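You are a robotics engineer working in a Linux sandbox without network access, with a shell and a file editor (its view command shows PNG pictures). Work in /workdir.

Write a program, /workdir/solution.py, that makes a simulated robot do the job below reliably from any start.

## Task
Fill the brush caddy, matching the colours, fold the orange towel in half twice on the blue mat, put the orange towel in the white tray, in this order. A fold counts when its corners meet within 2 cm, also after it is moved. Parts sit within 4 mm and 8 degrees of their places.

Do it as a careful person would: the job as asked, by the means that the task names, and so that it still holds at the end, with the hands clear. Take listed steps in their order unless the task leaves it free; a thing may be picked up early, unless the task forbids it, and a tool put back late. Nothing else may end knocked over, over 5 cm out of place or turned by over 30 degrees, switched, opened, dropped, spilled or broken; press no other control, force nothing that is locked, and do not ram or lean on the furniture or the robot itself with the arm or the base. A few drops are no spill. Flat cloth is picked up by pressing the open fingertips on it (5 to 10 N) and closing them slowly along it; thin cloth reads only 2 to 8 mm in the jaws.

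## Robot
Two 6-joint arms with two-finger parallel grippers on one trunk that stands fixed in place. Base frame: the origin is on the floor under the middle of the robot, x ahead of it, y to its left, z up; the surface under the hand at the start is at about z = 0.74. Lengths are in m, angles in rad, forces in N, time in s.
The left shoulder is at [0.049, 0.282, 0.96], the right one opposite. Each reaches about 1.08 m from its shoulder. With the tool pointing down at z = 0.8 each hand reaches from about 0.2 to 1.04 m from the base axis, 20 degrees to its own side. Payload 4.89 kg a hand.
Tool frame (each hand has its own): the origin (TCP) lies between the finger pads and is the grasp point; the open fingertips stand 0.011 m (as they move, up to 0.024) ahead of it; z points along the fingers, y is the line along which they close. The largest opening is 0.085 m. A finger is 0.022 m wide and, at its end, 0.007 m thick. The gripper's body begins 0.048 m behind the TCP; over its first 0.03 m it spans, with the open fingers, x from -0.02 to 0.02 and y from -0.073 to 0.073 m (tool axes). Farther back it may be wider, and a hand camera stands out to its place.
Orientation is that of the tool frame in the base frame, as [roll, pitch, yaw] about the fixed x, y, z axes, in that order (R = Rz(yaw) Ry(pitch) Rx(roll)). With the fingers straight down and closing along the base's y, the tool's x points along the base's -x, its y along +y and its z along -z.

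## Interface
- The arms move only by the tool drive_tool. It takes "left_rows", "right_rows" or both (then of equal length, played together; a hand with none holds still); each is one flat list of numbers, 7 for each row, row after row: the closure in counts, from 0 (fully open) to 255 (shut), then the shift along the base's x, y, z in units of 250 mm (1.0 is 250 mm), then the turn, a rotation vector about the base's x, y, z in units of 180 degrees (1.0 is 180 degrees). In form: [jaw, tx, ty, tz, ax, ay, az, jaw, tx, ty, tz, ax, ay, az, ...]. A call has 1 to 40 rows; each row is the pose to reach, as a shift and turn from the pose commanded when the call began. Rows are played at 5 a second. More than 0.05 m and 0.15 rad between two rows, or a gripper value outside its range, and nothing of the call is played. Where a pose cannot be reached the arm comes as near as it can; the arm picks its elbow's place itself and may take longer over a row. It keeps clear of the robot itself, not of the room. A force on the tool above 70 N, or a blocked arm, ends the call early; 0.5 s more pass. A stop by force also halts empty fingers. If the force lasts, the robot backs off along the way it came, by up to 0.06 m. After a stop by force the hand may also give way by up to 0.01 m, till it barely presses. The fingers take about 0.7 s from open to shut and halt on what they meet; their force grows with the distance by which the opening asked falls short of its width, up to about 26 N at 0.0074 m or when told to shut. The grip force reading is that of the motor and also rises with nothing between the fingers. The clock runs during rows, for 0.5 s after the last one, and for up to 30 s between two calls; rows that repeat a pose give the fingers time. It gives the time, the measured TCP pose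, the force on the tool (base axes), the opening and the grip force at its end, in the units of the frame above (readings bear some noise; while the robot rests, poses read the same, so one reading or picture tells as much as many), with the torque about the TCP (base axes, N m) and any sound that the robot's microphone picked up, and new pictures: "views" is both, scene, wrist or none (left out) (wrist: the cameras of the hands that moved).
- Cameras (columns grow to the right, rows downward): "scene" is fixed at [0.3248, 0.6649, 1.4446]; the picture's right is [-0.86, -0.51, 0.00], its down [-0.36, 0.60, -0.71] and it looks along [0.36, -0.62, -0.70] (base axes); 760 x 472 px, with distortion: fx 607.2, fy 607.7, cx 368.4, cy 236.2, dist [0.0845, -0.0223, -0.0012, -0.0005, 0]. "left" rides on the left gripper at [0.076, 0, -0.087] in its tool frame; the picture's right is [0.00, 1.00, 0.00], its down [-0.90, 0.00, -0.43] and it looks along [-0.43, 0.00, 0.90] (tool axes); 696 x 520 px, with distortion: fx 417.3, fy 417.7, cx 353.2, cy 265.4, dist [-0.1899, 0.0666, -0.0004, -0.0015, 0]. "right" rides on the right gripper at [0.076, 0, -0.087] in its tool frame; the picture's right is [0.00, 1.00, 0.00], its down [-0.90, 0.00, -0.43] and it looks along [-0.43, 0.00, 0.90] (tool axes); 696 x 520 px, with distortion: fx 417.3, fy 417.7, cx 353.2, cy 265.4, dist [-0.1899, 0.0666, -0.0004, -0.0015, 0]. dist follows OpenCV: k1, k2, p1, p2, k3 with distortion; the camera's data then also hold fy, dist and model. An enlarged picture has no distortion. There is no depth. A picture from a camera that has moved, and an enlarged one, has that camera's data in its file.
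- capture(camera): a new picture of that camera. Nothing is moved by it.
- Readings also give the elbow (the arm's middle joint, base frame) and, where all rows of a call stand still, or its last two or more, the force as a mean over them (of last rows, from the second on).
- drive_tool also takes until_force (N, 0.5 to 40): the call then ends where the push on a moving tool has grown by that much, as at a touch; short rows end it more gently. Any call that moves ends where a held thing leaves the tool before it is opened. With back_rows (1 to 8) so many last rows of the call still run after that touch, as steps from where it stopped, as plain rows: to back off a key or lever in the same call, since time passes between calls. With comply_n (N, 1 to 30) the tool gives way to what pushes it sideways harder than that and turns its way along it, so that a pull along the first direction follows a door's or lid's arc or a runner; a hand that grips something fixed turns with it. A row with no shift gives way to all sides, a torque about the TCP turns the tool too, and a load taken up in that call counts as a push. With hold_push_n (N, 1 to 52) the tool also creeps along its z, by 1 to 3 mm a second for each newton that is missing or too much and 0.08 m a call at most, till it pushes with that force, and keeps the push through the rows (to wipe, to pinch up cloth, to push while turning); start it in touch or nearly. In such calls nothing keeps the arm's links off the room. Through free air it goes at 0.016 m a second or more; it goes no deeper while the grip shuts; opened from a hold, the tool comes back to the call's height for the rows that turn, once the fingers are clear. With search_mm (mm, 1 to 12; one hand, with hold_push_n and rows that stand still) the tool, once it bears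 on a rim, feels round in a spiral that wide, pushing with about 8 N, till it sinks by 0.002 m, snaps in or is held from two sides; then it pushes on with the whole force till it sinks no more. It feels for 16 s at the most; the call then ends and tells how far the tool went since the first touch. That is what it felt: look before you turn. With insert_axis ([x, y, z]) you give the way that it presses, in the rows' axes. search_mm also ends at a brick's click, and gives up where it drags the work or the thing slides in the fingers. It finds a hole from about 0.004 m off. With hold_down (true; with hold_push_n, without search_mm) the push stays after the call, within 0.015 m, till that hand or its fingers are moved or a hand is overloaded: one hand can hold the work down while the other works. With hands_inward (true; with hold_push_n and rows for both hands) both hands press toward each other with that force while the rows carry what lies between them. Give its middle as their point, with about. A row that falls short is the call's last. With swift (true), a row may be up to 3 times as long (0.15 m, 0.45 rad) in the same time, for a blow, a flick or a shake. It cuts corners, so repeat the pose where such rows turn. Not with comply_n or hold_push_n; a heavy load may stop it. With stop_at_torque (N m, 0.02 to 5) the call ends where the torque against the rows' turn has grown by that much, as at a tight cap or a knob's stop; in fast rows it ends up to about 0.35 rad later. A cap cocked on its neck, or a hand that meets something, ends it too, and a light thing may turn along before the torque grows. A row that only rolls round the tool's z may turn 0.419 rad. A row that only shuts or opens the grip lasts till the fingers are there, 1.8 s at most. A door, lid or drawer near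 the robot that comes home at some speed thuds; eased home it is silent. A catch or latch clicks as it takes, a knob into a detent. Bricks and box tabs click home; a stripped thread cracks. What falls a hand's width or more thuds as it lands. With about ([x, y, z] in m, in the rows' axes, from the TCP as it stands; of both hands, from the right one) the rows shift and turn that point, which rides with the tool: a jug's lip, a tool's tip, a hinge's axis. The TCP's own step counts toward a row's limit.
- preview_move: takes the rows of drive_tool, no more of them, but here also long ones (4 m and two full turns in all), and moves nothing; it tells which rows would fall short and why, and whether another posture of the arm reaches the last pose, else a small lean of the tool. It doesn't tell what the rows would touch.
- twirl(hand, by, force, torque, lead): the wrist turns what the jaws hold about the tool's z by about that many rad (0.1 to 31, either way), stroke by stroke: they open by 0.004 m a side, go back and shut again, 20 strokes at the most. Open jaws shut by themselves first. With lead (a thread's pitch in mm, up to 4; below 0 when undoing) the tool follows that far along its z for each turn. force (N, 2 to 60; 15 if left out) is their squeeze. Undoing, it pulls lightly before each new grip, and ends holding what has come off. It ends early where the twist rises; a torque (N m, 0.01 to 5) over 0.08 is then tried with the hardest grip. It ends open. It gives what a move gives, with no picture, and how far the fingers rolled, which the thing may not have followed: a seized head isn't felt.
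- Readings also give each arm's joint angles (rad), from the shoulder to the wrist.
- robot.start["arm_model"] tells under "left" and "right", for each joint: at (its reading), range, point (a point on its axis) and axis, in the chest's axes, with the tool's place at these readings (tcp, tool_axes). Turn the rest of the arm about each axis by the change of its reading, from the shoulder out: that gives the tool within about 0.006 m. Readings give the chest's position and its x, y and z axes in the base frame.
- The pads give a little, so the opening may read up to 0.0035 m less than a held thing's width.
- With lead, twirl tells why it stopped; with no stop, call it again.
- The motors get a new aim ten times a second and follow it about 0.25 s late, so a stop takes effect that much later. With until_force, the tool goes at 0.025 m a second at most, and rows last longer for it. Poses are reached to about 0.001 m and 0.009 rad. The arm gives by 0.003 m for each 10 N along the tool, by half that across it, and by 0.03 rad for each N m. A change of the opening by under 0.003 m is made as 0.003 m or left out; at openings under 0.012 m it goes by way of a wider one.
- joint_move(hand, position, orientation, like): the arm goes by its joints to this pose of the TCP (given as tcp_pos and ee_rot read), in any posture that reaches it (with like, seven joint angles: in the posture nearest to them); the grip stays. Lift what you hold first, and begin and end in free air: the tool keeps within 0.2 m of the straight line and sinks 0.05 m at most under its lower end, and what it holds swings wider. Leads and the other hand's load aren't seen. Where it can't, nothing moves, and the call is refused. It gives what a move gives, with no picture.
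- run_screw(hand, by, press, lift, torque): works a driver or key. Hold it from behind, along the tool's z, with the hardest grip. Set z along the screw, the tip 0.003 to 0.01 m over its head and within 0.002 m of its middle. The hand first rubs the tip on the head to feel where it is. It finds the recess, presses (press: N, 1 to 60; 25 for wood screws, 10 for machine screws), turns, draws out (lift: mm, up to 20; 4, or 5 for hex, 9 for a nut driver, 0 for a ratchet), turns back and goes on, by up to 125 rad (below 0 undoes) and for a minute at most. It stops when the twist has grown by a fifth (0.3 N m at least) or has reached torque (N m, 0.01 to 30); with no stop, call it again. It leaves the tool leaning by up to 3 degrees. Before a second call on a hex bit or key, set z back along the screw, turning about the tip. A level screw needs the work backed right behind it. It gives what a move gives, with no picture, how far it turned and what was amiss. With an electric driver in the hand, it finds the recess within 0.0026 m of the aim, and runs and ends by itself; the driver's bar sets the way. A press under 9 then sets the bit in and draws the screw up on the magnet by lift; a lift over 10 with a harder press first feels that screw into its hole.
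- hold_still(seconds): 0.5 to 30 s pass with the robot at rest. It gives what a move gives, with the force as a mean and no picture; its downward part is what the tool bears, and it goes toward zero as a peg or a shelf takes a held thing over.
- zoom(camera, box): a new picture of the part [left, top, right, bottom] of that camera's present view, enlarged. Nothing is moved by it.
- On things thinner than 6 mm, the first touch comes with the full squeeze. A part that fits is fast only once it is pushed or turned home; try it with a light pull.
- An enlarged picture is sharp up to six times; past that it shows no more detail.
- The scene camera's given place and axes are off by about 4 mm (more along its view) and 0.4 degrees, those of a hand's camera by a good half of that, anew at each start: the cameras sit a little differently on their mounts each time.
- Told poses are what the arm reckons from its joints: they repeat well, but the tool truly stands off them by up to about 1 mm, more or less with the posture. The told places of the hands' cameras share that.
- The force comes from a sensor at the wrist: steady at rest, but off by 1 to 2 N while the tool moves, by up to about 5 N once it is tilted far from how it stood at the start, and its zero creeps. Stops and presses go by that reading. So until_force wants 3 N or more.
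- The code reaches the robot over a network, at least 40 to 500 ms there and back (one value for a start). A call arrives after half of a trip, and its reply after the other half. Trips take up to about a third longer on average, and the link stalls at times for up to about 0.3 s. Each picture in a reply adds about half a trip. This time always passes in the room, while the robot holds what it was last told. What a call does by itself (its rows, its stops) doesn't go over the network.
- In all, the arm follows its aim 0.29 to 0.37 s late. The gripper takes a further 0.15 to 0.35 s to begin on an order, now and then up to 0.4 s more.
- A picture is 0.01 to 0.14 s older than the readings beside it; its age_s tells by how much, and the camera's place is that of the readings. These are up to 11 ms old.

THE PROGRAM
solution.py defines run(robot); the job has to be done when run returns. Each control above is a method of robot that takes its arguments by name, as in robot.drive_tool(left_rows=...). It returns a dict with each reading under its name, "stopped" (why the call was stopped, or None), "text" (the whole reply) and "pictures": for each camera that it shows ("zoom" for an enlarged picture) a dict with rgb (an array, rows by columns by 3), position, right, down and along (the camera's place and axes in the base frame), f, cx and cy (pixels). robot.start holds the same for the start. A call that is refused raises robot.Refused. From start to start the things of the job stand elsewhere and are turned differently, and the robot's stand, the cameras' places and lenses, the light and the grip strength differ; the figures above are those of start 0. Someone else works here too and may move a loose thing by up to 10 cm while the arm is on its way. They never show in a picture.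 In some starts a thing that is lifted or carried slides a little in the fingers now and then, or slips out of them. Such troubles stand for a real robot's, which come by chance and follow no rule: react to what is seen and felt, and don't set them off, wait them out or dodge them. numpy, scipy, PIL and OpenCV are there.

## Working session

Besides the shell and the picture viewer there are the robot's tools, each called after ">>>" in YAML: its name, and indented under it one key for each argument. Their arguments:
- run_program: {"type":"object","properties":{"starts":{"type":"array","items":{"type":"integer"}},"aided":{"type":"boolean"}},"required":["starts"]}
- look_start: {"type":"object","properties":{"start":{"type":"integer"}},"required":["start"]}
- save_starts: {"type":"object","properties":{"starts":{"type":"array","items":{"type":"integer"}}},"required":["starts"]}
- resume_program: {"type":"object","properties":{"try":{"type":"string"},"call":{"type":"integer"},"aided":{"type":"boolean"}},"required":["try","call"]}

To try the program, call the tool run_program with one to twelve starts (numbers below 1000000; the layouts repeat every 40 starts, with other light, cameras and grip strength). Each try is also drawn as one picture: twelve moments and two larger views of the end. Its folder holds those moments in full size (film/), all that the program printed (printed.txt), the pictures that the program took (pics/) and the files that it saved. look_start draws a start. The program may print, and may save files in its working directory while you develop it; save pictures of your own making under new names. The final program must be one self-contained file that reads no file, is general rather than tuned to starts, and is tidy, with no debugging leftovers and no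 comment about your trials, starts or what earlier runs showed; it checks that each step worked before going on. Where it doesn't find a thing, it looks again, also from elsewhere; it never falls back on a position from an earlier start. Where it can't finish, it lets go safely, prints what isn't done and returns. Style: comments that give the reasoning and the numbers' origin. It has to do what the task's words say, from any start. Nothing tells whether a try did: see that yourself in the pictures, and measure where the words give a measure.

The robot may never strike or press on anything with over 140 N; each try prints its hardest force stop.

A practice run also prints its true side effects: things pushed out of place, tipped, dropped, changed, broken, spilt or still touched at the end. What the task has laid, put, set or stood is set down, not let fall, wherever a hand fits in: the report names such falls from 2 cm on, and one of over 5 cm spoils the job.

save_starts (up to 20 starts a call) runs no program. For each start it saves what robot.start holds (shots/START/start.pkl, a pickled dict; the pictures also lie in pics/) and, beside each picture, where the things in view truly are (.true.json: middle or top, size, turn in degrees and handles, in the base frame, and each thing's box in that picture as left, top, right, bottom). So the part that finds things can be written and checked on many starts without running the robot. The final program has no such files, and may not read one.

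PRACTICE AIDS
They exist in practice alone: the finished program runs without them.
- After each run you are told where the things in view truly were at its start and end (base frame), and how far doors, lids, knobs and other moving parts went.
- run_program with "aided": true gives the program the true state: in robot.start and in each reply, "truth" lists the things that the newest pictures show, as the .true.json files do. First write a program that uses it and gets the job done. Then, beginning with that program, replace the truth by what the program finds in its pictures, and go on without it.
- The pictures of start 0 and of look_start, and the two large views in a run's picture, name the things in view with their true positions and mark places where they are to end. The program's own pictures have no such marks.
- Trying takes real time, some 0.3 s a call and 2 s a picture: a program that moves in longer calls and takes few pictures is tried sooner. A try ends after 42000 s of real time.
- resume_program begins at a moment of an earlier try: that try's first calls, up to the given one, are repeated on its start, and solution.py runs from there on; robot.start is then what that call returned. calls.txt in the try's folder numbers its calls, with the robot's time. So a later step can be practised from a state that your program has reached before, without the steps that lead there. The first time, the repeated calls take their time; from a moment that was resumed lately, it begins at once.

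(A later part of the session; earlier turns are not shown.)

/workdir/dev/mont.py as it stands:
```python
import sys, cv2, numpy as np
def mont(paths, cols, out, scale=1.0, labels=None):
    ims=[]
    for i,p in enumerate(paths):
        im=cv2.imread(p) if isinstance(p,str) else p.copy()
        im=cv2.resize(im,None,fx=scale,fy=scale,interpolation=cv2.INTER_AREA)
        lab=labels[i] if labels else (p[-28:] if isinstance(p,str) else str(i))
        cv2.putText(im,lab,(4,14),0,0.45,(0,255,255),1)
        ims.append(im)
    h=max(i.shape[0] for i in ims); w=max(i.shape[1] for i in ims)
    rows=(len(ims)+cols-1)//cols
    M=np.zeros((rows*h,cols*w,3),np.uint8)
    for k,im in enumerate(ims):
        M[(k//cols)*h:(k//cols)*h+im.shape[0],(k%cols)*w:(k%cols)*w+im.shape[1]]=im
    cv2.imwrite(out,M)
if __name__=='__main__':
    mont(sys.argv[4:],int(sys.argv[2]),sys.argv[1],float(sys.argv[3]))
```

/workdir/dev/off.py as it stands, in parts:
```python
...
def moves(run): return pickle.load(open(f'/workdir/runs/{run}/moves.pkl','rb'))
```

```bash
cd /workdir && cat src/d_caddy.py; cat dev/s18.py dev/s19.py dev/s14.py; ls; ls tries 2>/dev/null | tail -5
```

```text
# ---------------------------------------------------------------- filling the caddy

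HOLE_FLOOR = TABLE + 0.008      # felt with a part
PAD = 0.012     # the middle of the pads' hold lies this far ahead of the TCP
# A foot carried this high clears a seated bottle, also after sliding 25 mm in the fingers.
CARRY = HOLE_FLOOR + 0.1 + 0.027
NEAR = CADDY_TOP + 0.04     # from here down a foot goes by feel
# A lying part is gripped with the tool pitched by this much toward its foot. A quarter turn
# later it stands, with the tool pitched about as much the other way.
LYING_PITCH = -0.85


def hand_points(opening):
    """Points all over the fingers, the gripper's body and the camera, in tool axes."""
    boxes = finger_boxes(opening) + [((-0.02, 0, -0.08), (0.02, 0.073, -0.048)),
                                     ((-0.04, 0, -0.2), (0.04, 0.04, -0.08)),
                                     ((0.05, 0, -0.11), (0.1, 0.03, -0.075))]
    points = np.concatenate([
        list(itertools.product(*(np.linspace(a, b, min(2 + int((b - a) / 0.006), 8))
                                 for a, b in zip(low, high)))) for low, high in boxes])
    return np.concatenate([points, points * [1, -1, 1]])


class CaddyJob:
    """The left hand puts each part into the hole of its colour."""

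    hand = "left"

    def __init__(self, rig, mat):
        self.rig, self.mat = rig, mat
        self.caddy = None
        self.loose = {}     # part -> foot and axis, for those on the table
        self.seated = set()
        self.tried = set()
        self.surveys = 0

    def run(self):
        for _ in range(12):
            try:
                self.survey()
                # Standing parts first, as they may be in the way of a fallen one; and the low
                # brushes before the bottles, so that the hand seldom works beside a bottle.
                for part in sorted(self.loose, key=lambda part: (
                        self.loose[part][1][2] < 0.5, part in self.tried, PARTS.index(part))):
                    self.put_in(part)
            except Failed as trouble:
                print(f"{trouble}; looking again")
                self.let_go()
            if len(self.seated) == len(PARTS):
                return
        raise Failed("not in the caddy: "
                     + ", ".join(part.name for part in PARTS if part not in self.seated))

    # ------------------------------------------------------------ looking

    def above(self, xy, z, yaw=0.0, lean=(0.0, 0.0)):
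        return self.rig.reaching(self.hand, at_height(xy, z), yaw, lean)

    def survey(self):
        """Find the caddy and the parts, left of the mat, from three places high up."""
        # Each new survey stands a little elsewhere, to see what was hidden from the last.
        middle = self.mat + [0, 0.33] + 0.06 * heading(2.4 * self.surveys) * min(self.surveys, 1)
        self.surveys += 1
        stands = [((-0.15, -0.2), 0.5, -0.1), ((-0.15, 0.22), -0.5, -0.1), ((0.04, 0), 0, -0.25)]
        views = [self.rig.look(self.hand, self.above(middle + off, 1.1, yaw, back * heading(yaw)),
                               opening=OPEN) for off, yaw, back in stands]
        self.inspect_caddy(max((find_caddy(view, middle, 0.33) for view in views),
                               key=lambda found: found[1])[0])
        self.loose = {}
        for part in self.tried - self.seated:       # it may have slipped into its hole
            if self.shows_in_hole(views, part):
                self.seated.add(part)
        # The area searched begins at the table's near edge, just before the mat's.
        area = self.mat + [0.1, 0.3], 0.345
        # Black comes last: shadows and bristles are dark too, so all that is known is left out.
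        for part in sorted(set(PARTS) - self.seated, key=lambda part: part.colour == "black"):
            if part.colour == "black":
                self.hide_known(views, block=True)
            found = [find_part(views, part, Grid(*area, 0.004), self.caddy)]
            if part in self.tried or (found[0][2] < 0.5 and self.surveys > 1):
                found.append(find_part(views, part, Grid(*area, 0.007), self.caddy, LEVEL_AXES))
            foot, axis, score = max(found, key=lambda trial: trial[2])
            if score > 0.25:
                self.loose[part] = foot, axis

    def inspect_caddy(self, rough):
        """Fit the caddy from close by and, the first time, read the colours of its rings."""
        colours = self.caddy and self.caddy.colours
        for yaw in (0.0, -0.8, 0.8):
            view = self.rig.look(self.hand, self.above(rough.xy, CARRY + 0.06, yaw))
            caddy, fit = fit_caddy(view, Caddy(rough.xy, rough.yaw, colours))
            if fit < 0.35:
                caddy, _ = find_caddy(view, rough.xy, 0.12)
                caddy, fit = fit_caddy(view, Caddy(caddy.xy, caddy.yaw, colours))
            caddy.colours = colours or read_ring_colours(view, caddy)
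            if fit >= 0.35 and caddy.colours:
                self.caddy = caddy
                return
        raise Failed("the caddy and its coloured rings were not seen")

    def seat(self, part):
        return at_height(self.caddy.hole(part.colour), HOLE_FLOOR)

    def shows_in_hole(self, views, part):
        # In the caddy the black handle mirrors the wood, so only its darkness tells. The limits
        # lie halfway between the scores of an empty hole and of a filled one.
        colour, least = ("dark", 0.4) if part.colour == "black" else (part.colour, 0.25)
        maps = [view.colour(colour) * view.free for view in views]
        return joint_score(views, maps, part, self.seat(part), lowest=CADDY_TOP - HOLE_FLOOR) > least

    def known(self, but=None):
        """Each part whose place is known, with its foot and axis."""
        places = {**self.loose, **{part: (self.seat(part), UP) for part in self.seated}}
        return [(part, *place) for part, place in places.items() if part is not but]

    def hide_known(self, views, but=None, block=False):
        for view in views:
            if block:
                view.hide(self.caddy.hull(CADDY_TOP))
            for part, foot, axis in self.known(but):
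                view.hide(part.hull(foot, axis), 1)

    def locate(self, part, yaw):
        """Find a loose part exactly, from two sides, ending over it at about this yaw."""
        foot, axis = self.loose[part]
        middle = foot + part.body / 2 * axis
        aside = -1.2 if yaw > bearing(self.rig.outward(self.hand, middle)) else 1.2
        views = [self.rig.look(self.hand, self.above(middle, CARRY + 0.025, turn),
                               opening=self.wide(part)) for turn in (yaw + aside, yaw)]
        grid = Grid(middle, 0.04, 0.0025)
        foot, axis, score = max((find_part(views, part, grid, self.caddy, axes)
                                 for axes in ([UP], LEVEL_AXES)), key=lambda trial: trial[2])
        if axis[2]:
            foot = fit_standing(views, part, foot)
        else:
            foot, axis = fit_lying(views, part, foot, axis)
        # Someone may have moved it between the two pictures, so the last must show it by itself.
        last, shown = part_score(views[-1], views[-1].colour(part.colour), part, foot, axis)
        if score < 0.3 or (shown > 0.5 and last < 0.15):
            raise Failed(f"the {part.name} is not where it was seen before")
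        self.loose[part] = foot, axis
        return foot, axis

    def follow_caddy(self, view):
        """Fit the caddy anew, as it may have been moved. Gives how far it was off."""
        caddy, fit = fit_caddy(view, self.caddy)
        if fit < 0.35:
            caddy, _ = find_caddy(view, self.caddy.xy, 0.12)
            caddy, fit = fit_caddy(view, Caddy(caddy.xy, caddy.yaw, self.caddy.colours))
        if fit < 0.35:
            raise Failed("the caddy is not where it was")
        off = distance(caddy.place(HOLES[:, :2]), self.caddy.place(HOLES[:, :2])).max()
        self.caddy = caddy
        return off

    # ------------------------------------------------------------ planning

    @staticmethod
    def wide(part):
        return 2 * part.radius + 0.02

    @staticmethod
    def holding(point, yaw, pitch):
        """The pads' hold at this point. The jaws' line is level, so a part that is taken upright
        is upright again wherever the tool has the same pitch about that line."""
        return Pose(point, yaw, pitch * heading(yaw), PAD)

    def lifted(self, pose, z):
        """The same hold at height z, leaning more if the reach needs it."""
        return self.rig.reaching(self.hand, at_height(pose.point(PAD), z), pose.yaw, pose.lean, PAD)

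    def room(self, pose, points, part):
        """The least gap between the hand, coming straight down to this pose, and other things."""
        points = pose.pos + points @ pose.rot.T
        gaps = [0.02, *self.caddy.gap(points[points[:, 2] < CADDY_TOP + 0.002, :2])]
        for other, foot, axis in self.known(but=part):
            if axis[2]:
                discs = [(foot, other.radius, foot[2] + other.body + 0.003),
                         (foot, TOP_RADIUS, foot[2] + other.height)]
            else:
                discs = [(foot + along * axis, other.radius, foot[2] + other.radius)
                         for along in np.linspace(0.005, other.height - 0.005, 5)]
            for centre, radius, top in discs:
                gaps.extend(distance(points[points[:, 2] < top + 0.002], centre) - radius - 0.001)
        return min(gaps)

    def within_reach(self, pose):
        """Can the hand be here and 7 cm higher, with its wrist well inside its range?"""
        outward = bearing(self.rig.outward(self.hand, pose.pos))
        return (self.rig.spare_reach(self.hand, pose.shifted(0.07 * UP)) > 0.008
                and self.rig.spare_fold(self.hand, pose) > 0
                and abs(pose.yaw - outward) < 2.2)

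    def best_hold(self, part, foot, pitch):
        """Of the holds on an upright part, the one with most room; and that room."""
        outward = bearing(self.rig.outward(self.hand, foot))
        points = hand_points(self.wide(part))
        trials = [(-1.0, -1.0, None)]
        for turn in np.arange(-1.6, 1.61, 0.1):
            pose = self.holding(foot + part.grip * UP, outward + turn, pitch)
            if self.within_reach(pose):
                room = self.room(pose, points, part)
                trials.append((room - 0.003 * abs(turn), room, pose))
        _, room, pose = max(trials, key=lambda trial: trial[0])
        return pose, room

    def plan(self, part):
        """How to hold a standing part: with the least pitch that reaches both it and its hole."""
        trials = []
        for pitch in sorted(0.05 * np.arange(-4, 11), key=abs):
            pose, room = self.best_hold(part, self.loose[part][0], pitch)
            room = min(room, self.best_hold(part, self.seat(part), pitch)[1], 0.004)
            trials.append((room - 0.004 * abs(pitch), pose, pitch))
            if room == 0.004:
                break
        room, pose, pitch = max(trials, key=lambda trial: trial[0])
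        if room < -0.008:
            raise Failed(f"the hand can't get at the {part.name} or its hole")
        return pose, pitch

    def righting(self, part, middle, yaw):
        """The two holds that stand up a part lying here toward `yaw`; None if there is no room."""
        taken = self.holding(at_height(middle, TABLE + part.radius + 0.004), yaw, LYING_PITCH)
        stood = self.holding(at_height(middle, TABLE + part.body / 2), yaw, LYING_PITCH + np.pi / 2)
        points = hand_points(self.wide(part))
        if all(self.within_reach(pose) and self.room(pose, points, part) > 0.012
               for pose in (taken, stood)):
            return taken, stood
        return None

    def free_spots(self, part, near):
        """Places on the table left of the mat that are well clear of all things, nearest first."""
        xy = Grid(self.mat + [0, 0.38], 0.18, 0.03).xy.reshape(-1, 2)
        clear = (self.caddy.gap(xy) > 0.07) & (distance(xy, self.rig.axis[self.hand]) < 0.75)
        for _, foot, _ in self.known(but=part):
            clear &= distance(xy, foot) > 0.09
        return sorted(xy[clear], key=lambda spot: distance(spot, near))

    # ------------------------------------------------------------ moving

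    def put_in(self, part):
        self.tried.add(part)
        foot, axis = self.loose[part]
        yaw = self.plan(part)[0].yaw if axis[2] else bearing(self.rig.outward(self.hand, foot))
        if not self.locate(part, yaw)[1][2]:
            self.stand_up(part)
            if not self.locate(part, self.plan(part)[0].yaw)[1][2]:
                raise Failed(f"the {part.name} fell over again")
        hold, pitch = self.plan(part)
        self.take(part, hold)
        try:
            self.insert(part, pitch)
        except Failed:
            if self.holds(part):
                self.put_aside(part, pitch)
            raise
        # It was felt to go down where the hole was seen; so it is in, if the caddy has stayed put.
        view = self.rig.look(self.hand, self.above(self.seat(part), CARRY + 0.04,
                                                   self.rig.pose(self.hand).yaw))
        view.hide(part.hull(self.seat(part)))
        self.hide_known([view])
        if self.follow_caddy(view) > 0.008:
            raise Failed(f"the caddy has moved while the {part.name} was put in")
        self.seated.add(part)

    def holds(self, part):
        # The pads give by up to 3.5 mm, and a brush's collar is 2.5 mm wider than its handle.
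        opening = self.rig.opening(self.hand)
        return not self.rig.asked[self.hand] and 0.018 < opening < 2 * part.radius + 0.006

    def check_held(self, part):
        if not self.holds(part):
            raise Failed(f"the {part.name} is not between the jaws")

    def take(self, part, hold, lift=CARRY):
        """Come down on the part by feel, grip it and lift its foot to `lift`."""
        rig, hand = self.rig, self.hand
        over = self.lifted(hold, CARRY + 0.01)
        rig.go(hand, over, hold.shifted(0.06 * UP), opening=self.wide(part), rest=1)
        if rig.go(hand, hold, speed=0.025, until_force=6):
            raise Failed(f"the fingers met something on the way down to the {part.name}")
        rig.go(hand, opening=0.0, rest=1)
        self.check_held(part)
        del self.loose[part]
        rig.go(hand, hold.shifted(0.06 * UP), self.lifted(hold, lift + part.grip), speed=0.15)
        self.check_held(part)

    def lower(self, hold, above=0.035, speed=0.02):
        """Bring the hold down by feel till the part stands on something. Gives how far above
        `hold` that was; a part that has slid in the fingers stands early."""
        rig, hand = self.rig, self.hand
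        rig.go(hand, hold.shifted(above * UP), speed=0.15, rest=1)
        rig.go(hand, hold.shifted(-0.006 * UP), speed=speed, until_force=5)
        return rig.pose(hand).pos[2] - hold.pos[2]

    def insert(self, part, pitch):
        rig, hand = self.rig, self.hand
        # Look from the carrying height, then from just over the hole, till the caddy stays put.
        height, depth = CARRY, CADDY_TOP - HOLE_FLOOR
        for _ in range(6):
            hold, _ = self.best_hold(part, self.seat(part), pitch)
            if hold is None:
                raise Failed(f"the hole for the {part.name} is out of reach")
            view = rig.look(hand, self.lifted(hold, height + part.grip))
            self.check_held(part)
            held = view.tool.point(PAD)
            view.hide(np.concatenate([part.hull(held - (part.grip + slid) * UP)
                                      for slid in (0, 0.02)]), 3)
            self.hide_known([view])
            if self.follow_caddy(view) > 0.008:
                rig.go(hand, self.lifted(view.tool, CARRY + part.grip))
                height = CARRY
            elif height == CARRY:
                height = NEAR
            else:
                break
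        else:
            raise Failed("the caddy keeps moving")
        hold = self.holding(self.seat(part) + part.grip * UP, hold.yaw, pitch)
        short = self.lower(hold, NEAR - HOLE_FLOOR - 0.005, speed=0.015)
        self.check_held(part)
        if short > depth - 0.006:       # on the rim: the hole has little over 1 mm of play
            rig.go(hand, least=2, hold_push_n=9, search_mm=5, insert_axis=[0, 0, -1])
            short = rig.pose(hand).pos[2] - hold.pos[2]
        if short > depth - 0.003:
            raise Failed(f"the {part.name} doesn't go into its hole")
        self.let_go()

    def put_aside(self, part, pitch):
        """Stand the held part on a free spot of the table."""
        here = self.rig.pose(self.hand)
        self.rig.go(self.hand, self.lifted(here, CARRY + part.grip), speed=0.15)
        for spot in self.free_spots(part, here.pos):
            hold, room = self.best_hold(part, at_height(spot, TABLE), pitch)
            if room > 0.01:
                self.rig.go(self.hand, self.lifted(hold, CARRY + part.grip))
                self.lower(hold, above=0.06)
                return

    def stand_up(self, part):
        """Stand a fallen part on its foot, after laying it elsewhere if it has no room here."""
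        rig, hand = self.rig, self.hand
        for _ in range(3):
            foot, axis = self.loose[part]
            middle = foot + part.body / 2 * axis
            outward = bearing(rig.outward(hand, middle))
            holds = self.righting(part, middle, wrap(bearing(axis), outward))
            if holds:
                break
            self.lay_elsewhere(part, middle, wrap(bearing(axis), outward), outward)
            if self.locate(part, rig.pose(hand).yaw)[1][2]:
                return
        else:
            raise Failed(f"there is no room to stand the {part.name} up")
        taken, stood = holds
        self.take(part, taken, lift=TABLE + 0.03)
        rig.go(hand, stood.shifted(0.05 * UP), turn=0.5)
        self.check_held(part)
        self.lower(stood, above=0.025, speed=0.012)
        self.loose[part] = at_height(middle, TABLE), UP
        self.let_go()

    def lay_elsewhere(self, part, middle, toward, outward):
        """Take a lying part from above and lay it crosswise on a free spot."""
        rig, hand = self.rig, self.hand
        yaw = outward + wrap(2 * (toward - outward)) / 2     # either end may be ahead
        points = hand_points(self.wide(part))
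        # With the fingertips 3 mm over the table the pads reach below the part's middle.
        middle = at_height(middle, TABLE + 0.016)
        holds = [self.holding(middle + along * at_height(heading(toward), 0), yaw, pitch)
                 for pitch in (0, 0.2, -0.2, 0.4, -0.4) for along in (0, 0.015, -0.015, 0.028)]
        hold = max(holds, key=lambda pose: min(self.room(pose, points, part), 0.005)
                   - (not self.within_reach(pose)))
        for spot, side in itertools.product(self.free_spots(part, middle), (1, -1)):
            ahead = bearing(rig.outward(hand, spot))
            turned = yaw + wrap(ahead + side * np.pi / 2 - toward)
            if abs(turned - ahead) < 1.7 and self.righting(part, spot, ahead + side * np.pi / 2):
                break
        else:
            raise Failed(f"there is no free spot for the {part.name}")
        self.take(part, hold)
        laid = self.holding(at_height(spot, hold.point(PAD)[2]), turned, hold.lean @ heading(yaw))
        rig.go(hand, self.lifted(laid, CARRY + part.grip))
        self.check_held(part)
        self.lower(laid, above=0.025, speed=0.012)
        axis = at_height(heading(ahead + side * np.pi / 2), 0)
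        self.loose[part] = at_height(spot, TABLE + part.radius) - part.body / 2 * axis, axis
        self.let_go()

    def let_go(self):
        """Open by a little and rise straight up, clear of all parts."""
        rig, hand = self.rig, self.hand
        if not rig.asked[hand]:
            rig.go(hand, opening=rig.opening(hand) + 0.016, rest=1)
        pose = rig.pose(hand)
        if pose.point(PAD)[2] < CARRY:
            rig.go(hand, pose.shifted(0.04 * UP), self.lifted(pose, CARRY + 0.02), speed=0.15)


exec(open('/workdir/dev/off.py').read())
# usage: s18.py cols scale run:idx,idx ...   (raw pictures, or with t suffix rectified)
ims=[];lab=[]
if len(sys.argv)==2:
    print([(i,v.tag.split('/')[-2:][0][:9],v.hand[0],round(v.r['time_s'])) for i,v in enumerate(load(sys.argv[1]))]); sys.exit()
for a in sys.argv[3:]:
    run,idx=a.split(':'); V=load(run)
    for i in idx.split(','):
        v=V[int(i.rstrip('t'))]
        if i.endswith('t'): im=annot(v,half=.208,res=.0008)
        else:
            im=bgr(v,.8); T=v.T.get('orange towel')
            if T:
                for k,p in enumerate(v.project(T['own_corners'])): cv2.putText(im,str(k),tuple(map(int,p)),0,.6,(255,255,255)); cv2.circle(im,tuple(map(int,p)),2,(255,255,255),-1)
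        ims.append(im); lab.append(f'{run} {i} {v.tag[-22:]} {v.hand}')
mont(ims,int(sys.argv[1]),'view/a.png',float(sys.argv[2]),lab)
exec(open('/workdir/dev/off.py').read())
np.set_printoptions(precision=0,suppress=True)
for run in sys.argv[2:]:
    print('==',run)
    for i,(tag,goal,r) in enumerate(moves(run)):
        tr=r.get('truth') or []; T={t['name']:t for t in (tr['things'] if isinstance(tr,dict) else tr)}
        if 'orange towel' in T and any(k in tag for k in sys.argv[1].split(',')):
            oc=np.array(T['orange towel']['own_corners'])*1000
            print(i,'%.0f'%r['time_s'],tag[-16:],*[np.array(r[h+'_tcp_pos'])*1000 for h in goal],'|',*oc,'| 12: %.0f 03: %.0f'%(np.linalg.norm(oc[1]-oc[2]),np.linalg.norm(oc[0]-oc[3])))
exec(open('/workdir/dev/off.py').read())
for run in sys.argv[1:]:
    print('==',run)
    for i,(tag,goal,r) in enumerate(moves(run)):
        for h,g in goal.items():
            if g is not None and np.linalg.norm(g-r[h+'_tcp_pos'])>.012 and not r['stopped']:
                t=r['text']; t=[l for l in t.split('\n') if ':' not in l[:24] and not l.startswith(('truth','{','['))]
                print(i,tag[-25:],h,g,np.array(r[h+'_tcp_pos']),np.array(r[h+'_joint angles']),' '.join(t)[:260])
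dev
pics
runs
shots
solution.py
src
start0
view
```

```bash
cd /workdir && cat dev/off.py && cat > dev/s21.py <<'EOF'
exec(open('/workdir/dev/off.py').read())
import glob,os
for d in sorted(glob.glob('runs/0[23]*')):
    run=os.path.basename(d)
    try: M=moves(run)
    except Exception as e: continue
    out=[]
    for i,(tag,goal,r) in enumerate(M):
        if tag.endswith('pinch') and (i+1==len(M) or not M[i+1][0].endswith('pinch')):
            out.append(tag.split('/')[-2][:6]+':'+','.join('%.1f'%(r[h+'_grip_width']*1000) for h in goal))
    if out: print(run,*out)
EOF
python3 dev/s21.py
```

```text
import sys,glob,pickle,json,time
sys.path.insert(0,'/workdir/dev')
from geo import truth,start
from mont import mont
import os
for f in sorted(glob.glob('/workdir/src/*.py')): exec(compile(open(f).read(),f,'exec'))
np.set_printoptions(precision=4,suppress=True,linewidth=200)
def mkview(reply,h,cast=None,shift=np.zeros(3)):
    p=reply['pictures'][h]
    tool=Pose.of(reply[h+'_tcp_pos'],Rotation.from_euler('xyz',reply[h+'_ee_rot']).as_matrix(),0)
    return View(p,tool,reply[h+'_grip_width'],white_balance(p['rgb']) if cast is None else cast,shift)
def bgr(v,g=1.): return (np.clip(v.rgb[...,::-1]/255,0,1)**g*255).astype(np.uint8).copy()
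def calview(reply,h,cast=None):
    v=mkview(reply,h,cast); sh,sure=camera_shift(v); v=mkview(reply,h,cast,sh); v.sh=sh; v.sure=sure; return v
def tname(p): return p.name.replace('brush','dauber brush')
def load(run):
    out=[]
    for tag,h,r,cast,sh in pickle.load(open(f'/workdir/runs/{run}/log.pkl','rb')):
        v=mkview(r,h,cast,sh); v.tag=tag; v.hand=h; v.r=r
        tr=r.get('truth') or []; v.T={t['name']:t for t in (tr['things'] if isinstance(tr,dict) else tr)}; out.append(v)
    return out
def shade(v,g=.8):
    im=bgr(v,g); im[v.free<.5]=im[v.free<.5]//2+np.array([40,0,40],np.uint8); return im
def top(v,c,half,res,z=TABLE+.005,g=.8):
    G=Grid(np.array(c),half,res); uv=v.project(at_height(G.xy,z)).astype('f4')
    return cv2.remap(bgr(v,g),uv[...,0],uv[...,1],cv2.INTER_CUBIC),G
def gpx(G,xy): return tuple(map(int,((np.array(xy[:2])-G.xy[0,0])/G.step)[::-1].round()))
def annot(v,c=None,half=.18,res=.001,cands=True):
    T=v.T.get('orange towel'); c=T['centre'] if c is None else c
    im,G=top(v,c,half,res)
    if T:
        for i,p in enumerate(T['own_corners']):
            p=np.array(p); q=v.origin+(p-v.origin)*(v.origin[2]-.745)/(v.origin[2]-p[2])
            cv2.putText(im,str(i),gpx(G,q),0,.5,(255,255,255)); cv2.circle(im,gpx(G,q),2,(255,255,255),-1)
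    if cands:
        try:
            for k in Outline(v,np.array(c[:2])).corners():
                for l,n in zip(k.legs,k.lengths): cv2.line(im,gpx(G,k.xy),gpx(G,k.xy+l*n),(0,255,0) if k.score>.2 else (0,0,255),1)
                cv2.putText(im,'%.2f'%k.score,gpx(G,k.xy-unit(k.legs[0]+k.legs[1])*.02+[0,-.012]),0,.4,(0,255,255))
        except Failed: pass
    return im
def moves(run): return pickle.load(open(f'/workdir/runs/{run}/moves.pkl','rb'))
021_start11 spread:5.7
021_start16 spread:7.6
021_start3 spread:7.2
022_start11 loosen:5.7 spread:4.2 spread:0.0
022_start16 spread:4.4 spread:5.2
022_start18 loosen:4.0 spread:6.0 spread:0.0
022_start5 loosen:3.6 loosen:0.0
024_start0 spread:4.5 spread:3.6 fold_o:6.4,5.6 fold_a:6.7 spread:8.4 spread:6.7 spread:8.4
024_start11 drag:4.6 spread:7.6 spread:3.4 fold_o:6.8,4.2 fold_a:7.2 carry:12.2
024_start18 spread:6.5 spread:4.0 fold_o:6.7,4.0 fold_a:6.7 carry:16.8 drag:8.8
024_start21 drag:3.6 spread:6.5 spread:4.3
025_start0 fold2:6.7
026_start11 fold2:7.2
027_start0 fold_a:7.3 carry:12.9
028_start11 fold_a:6.8 carry:9.1
029_start0 fold_a:7.3 carry:7.3
030_start18 fold_a:8.0 carry:8.8
```

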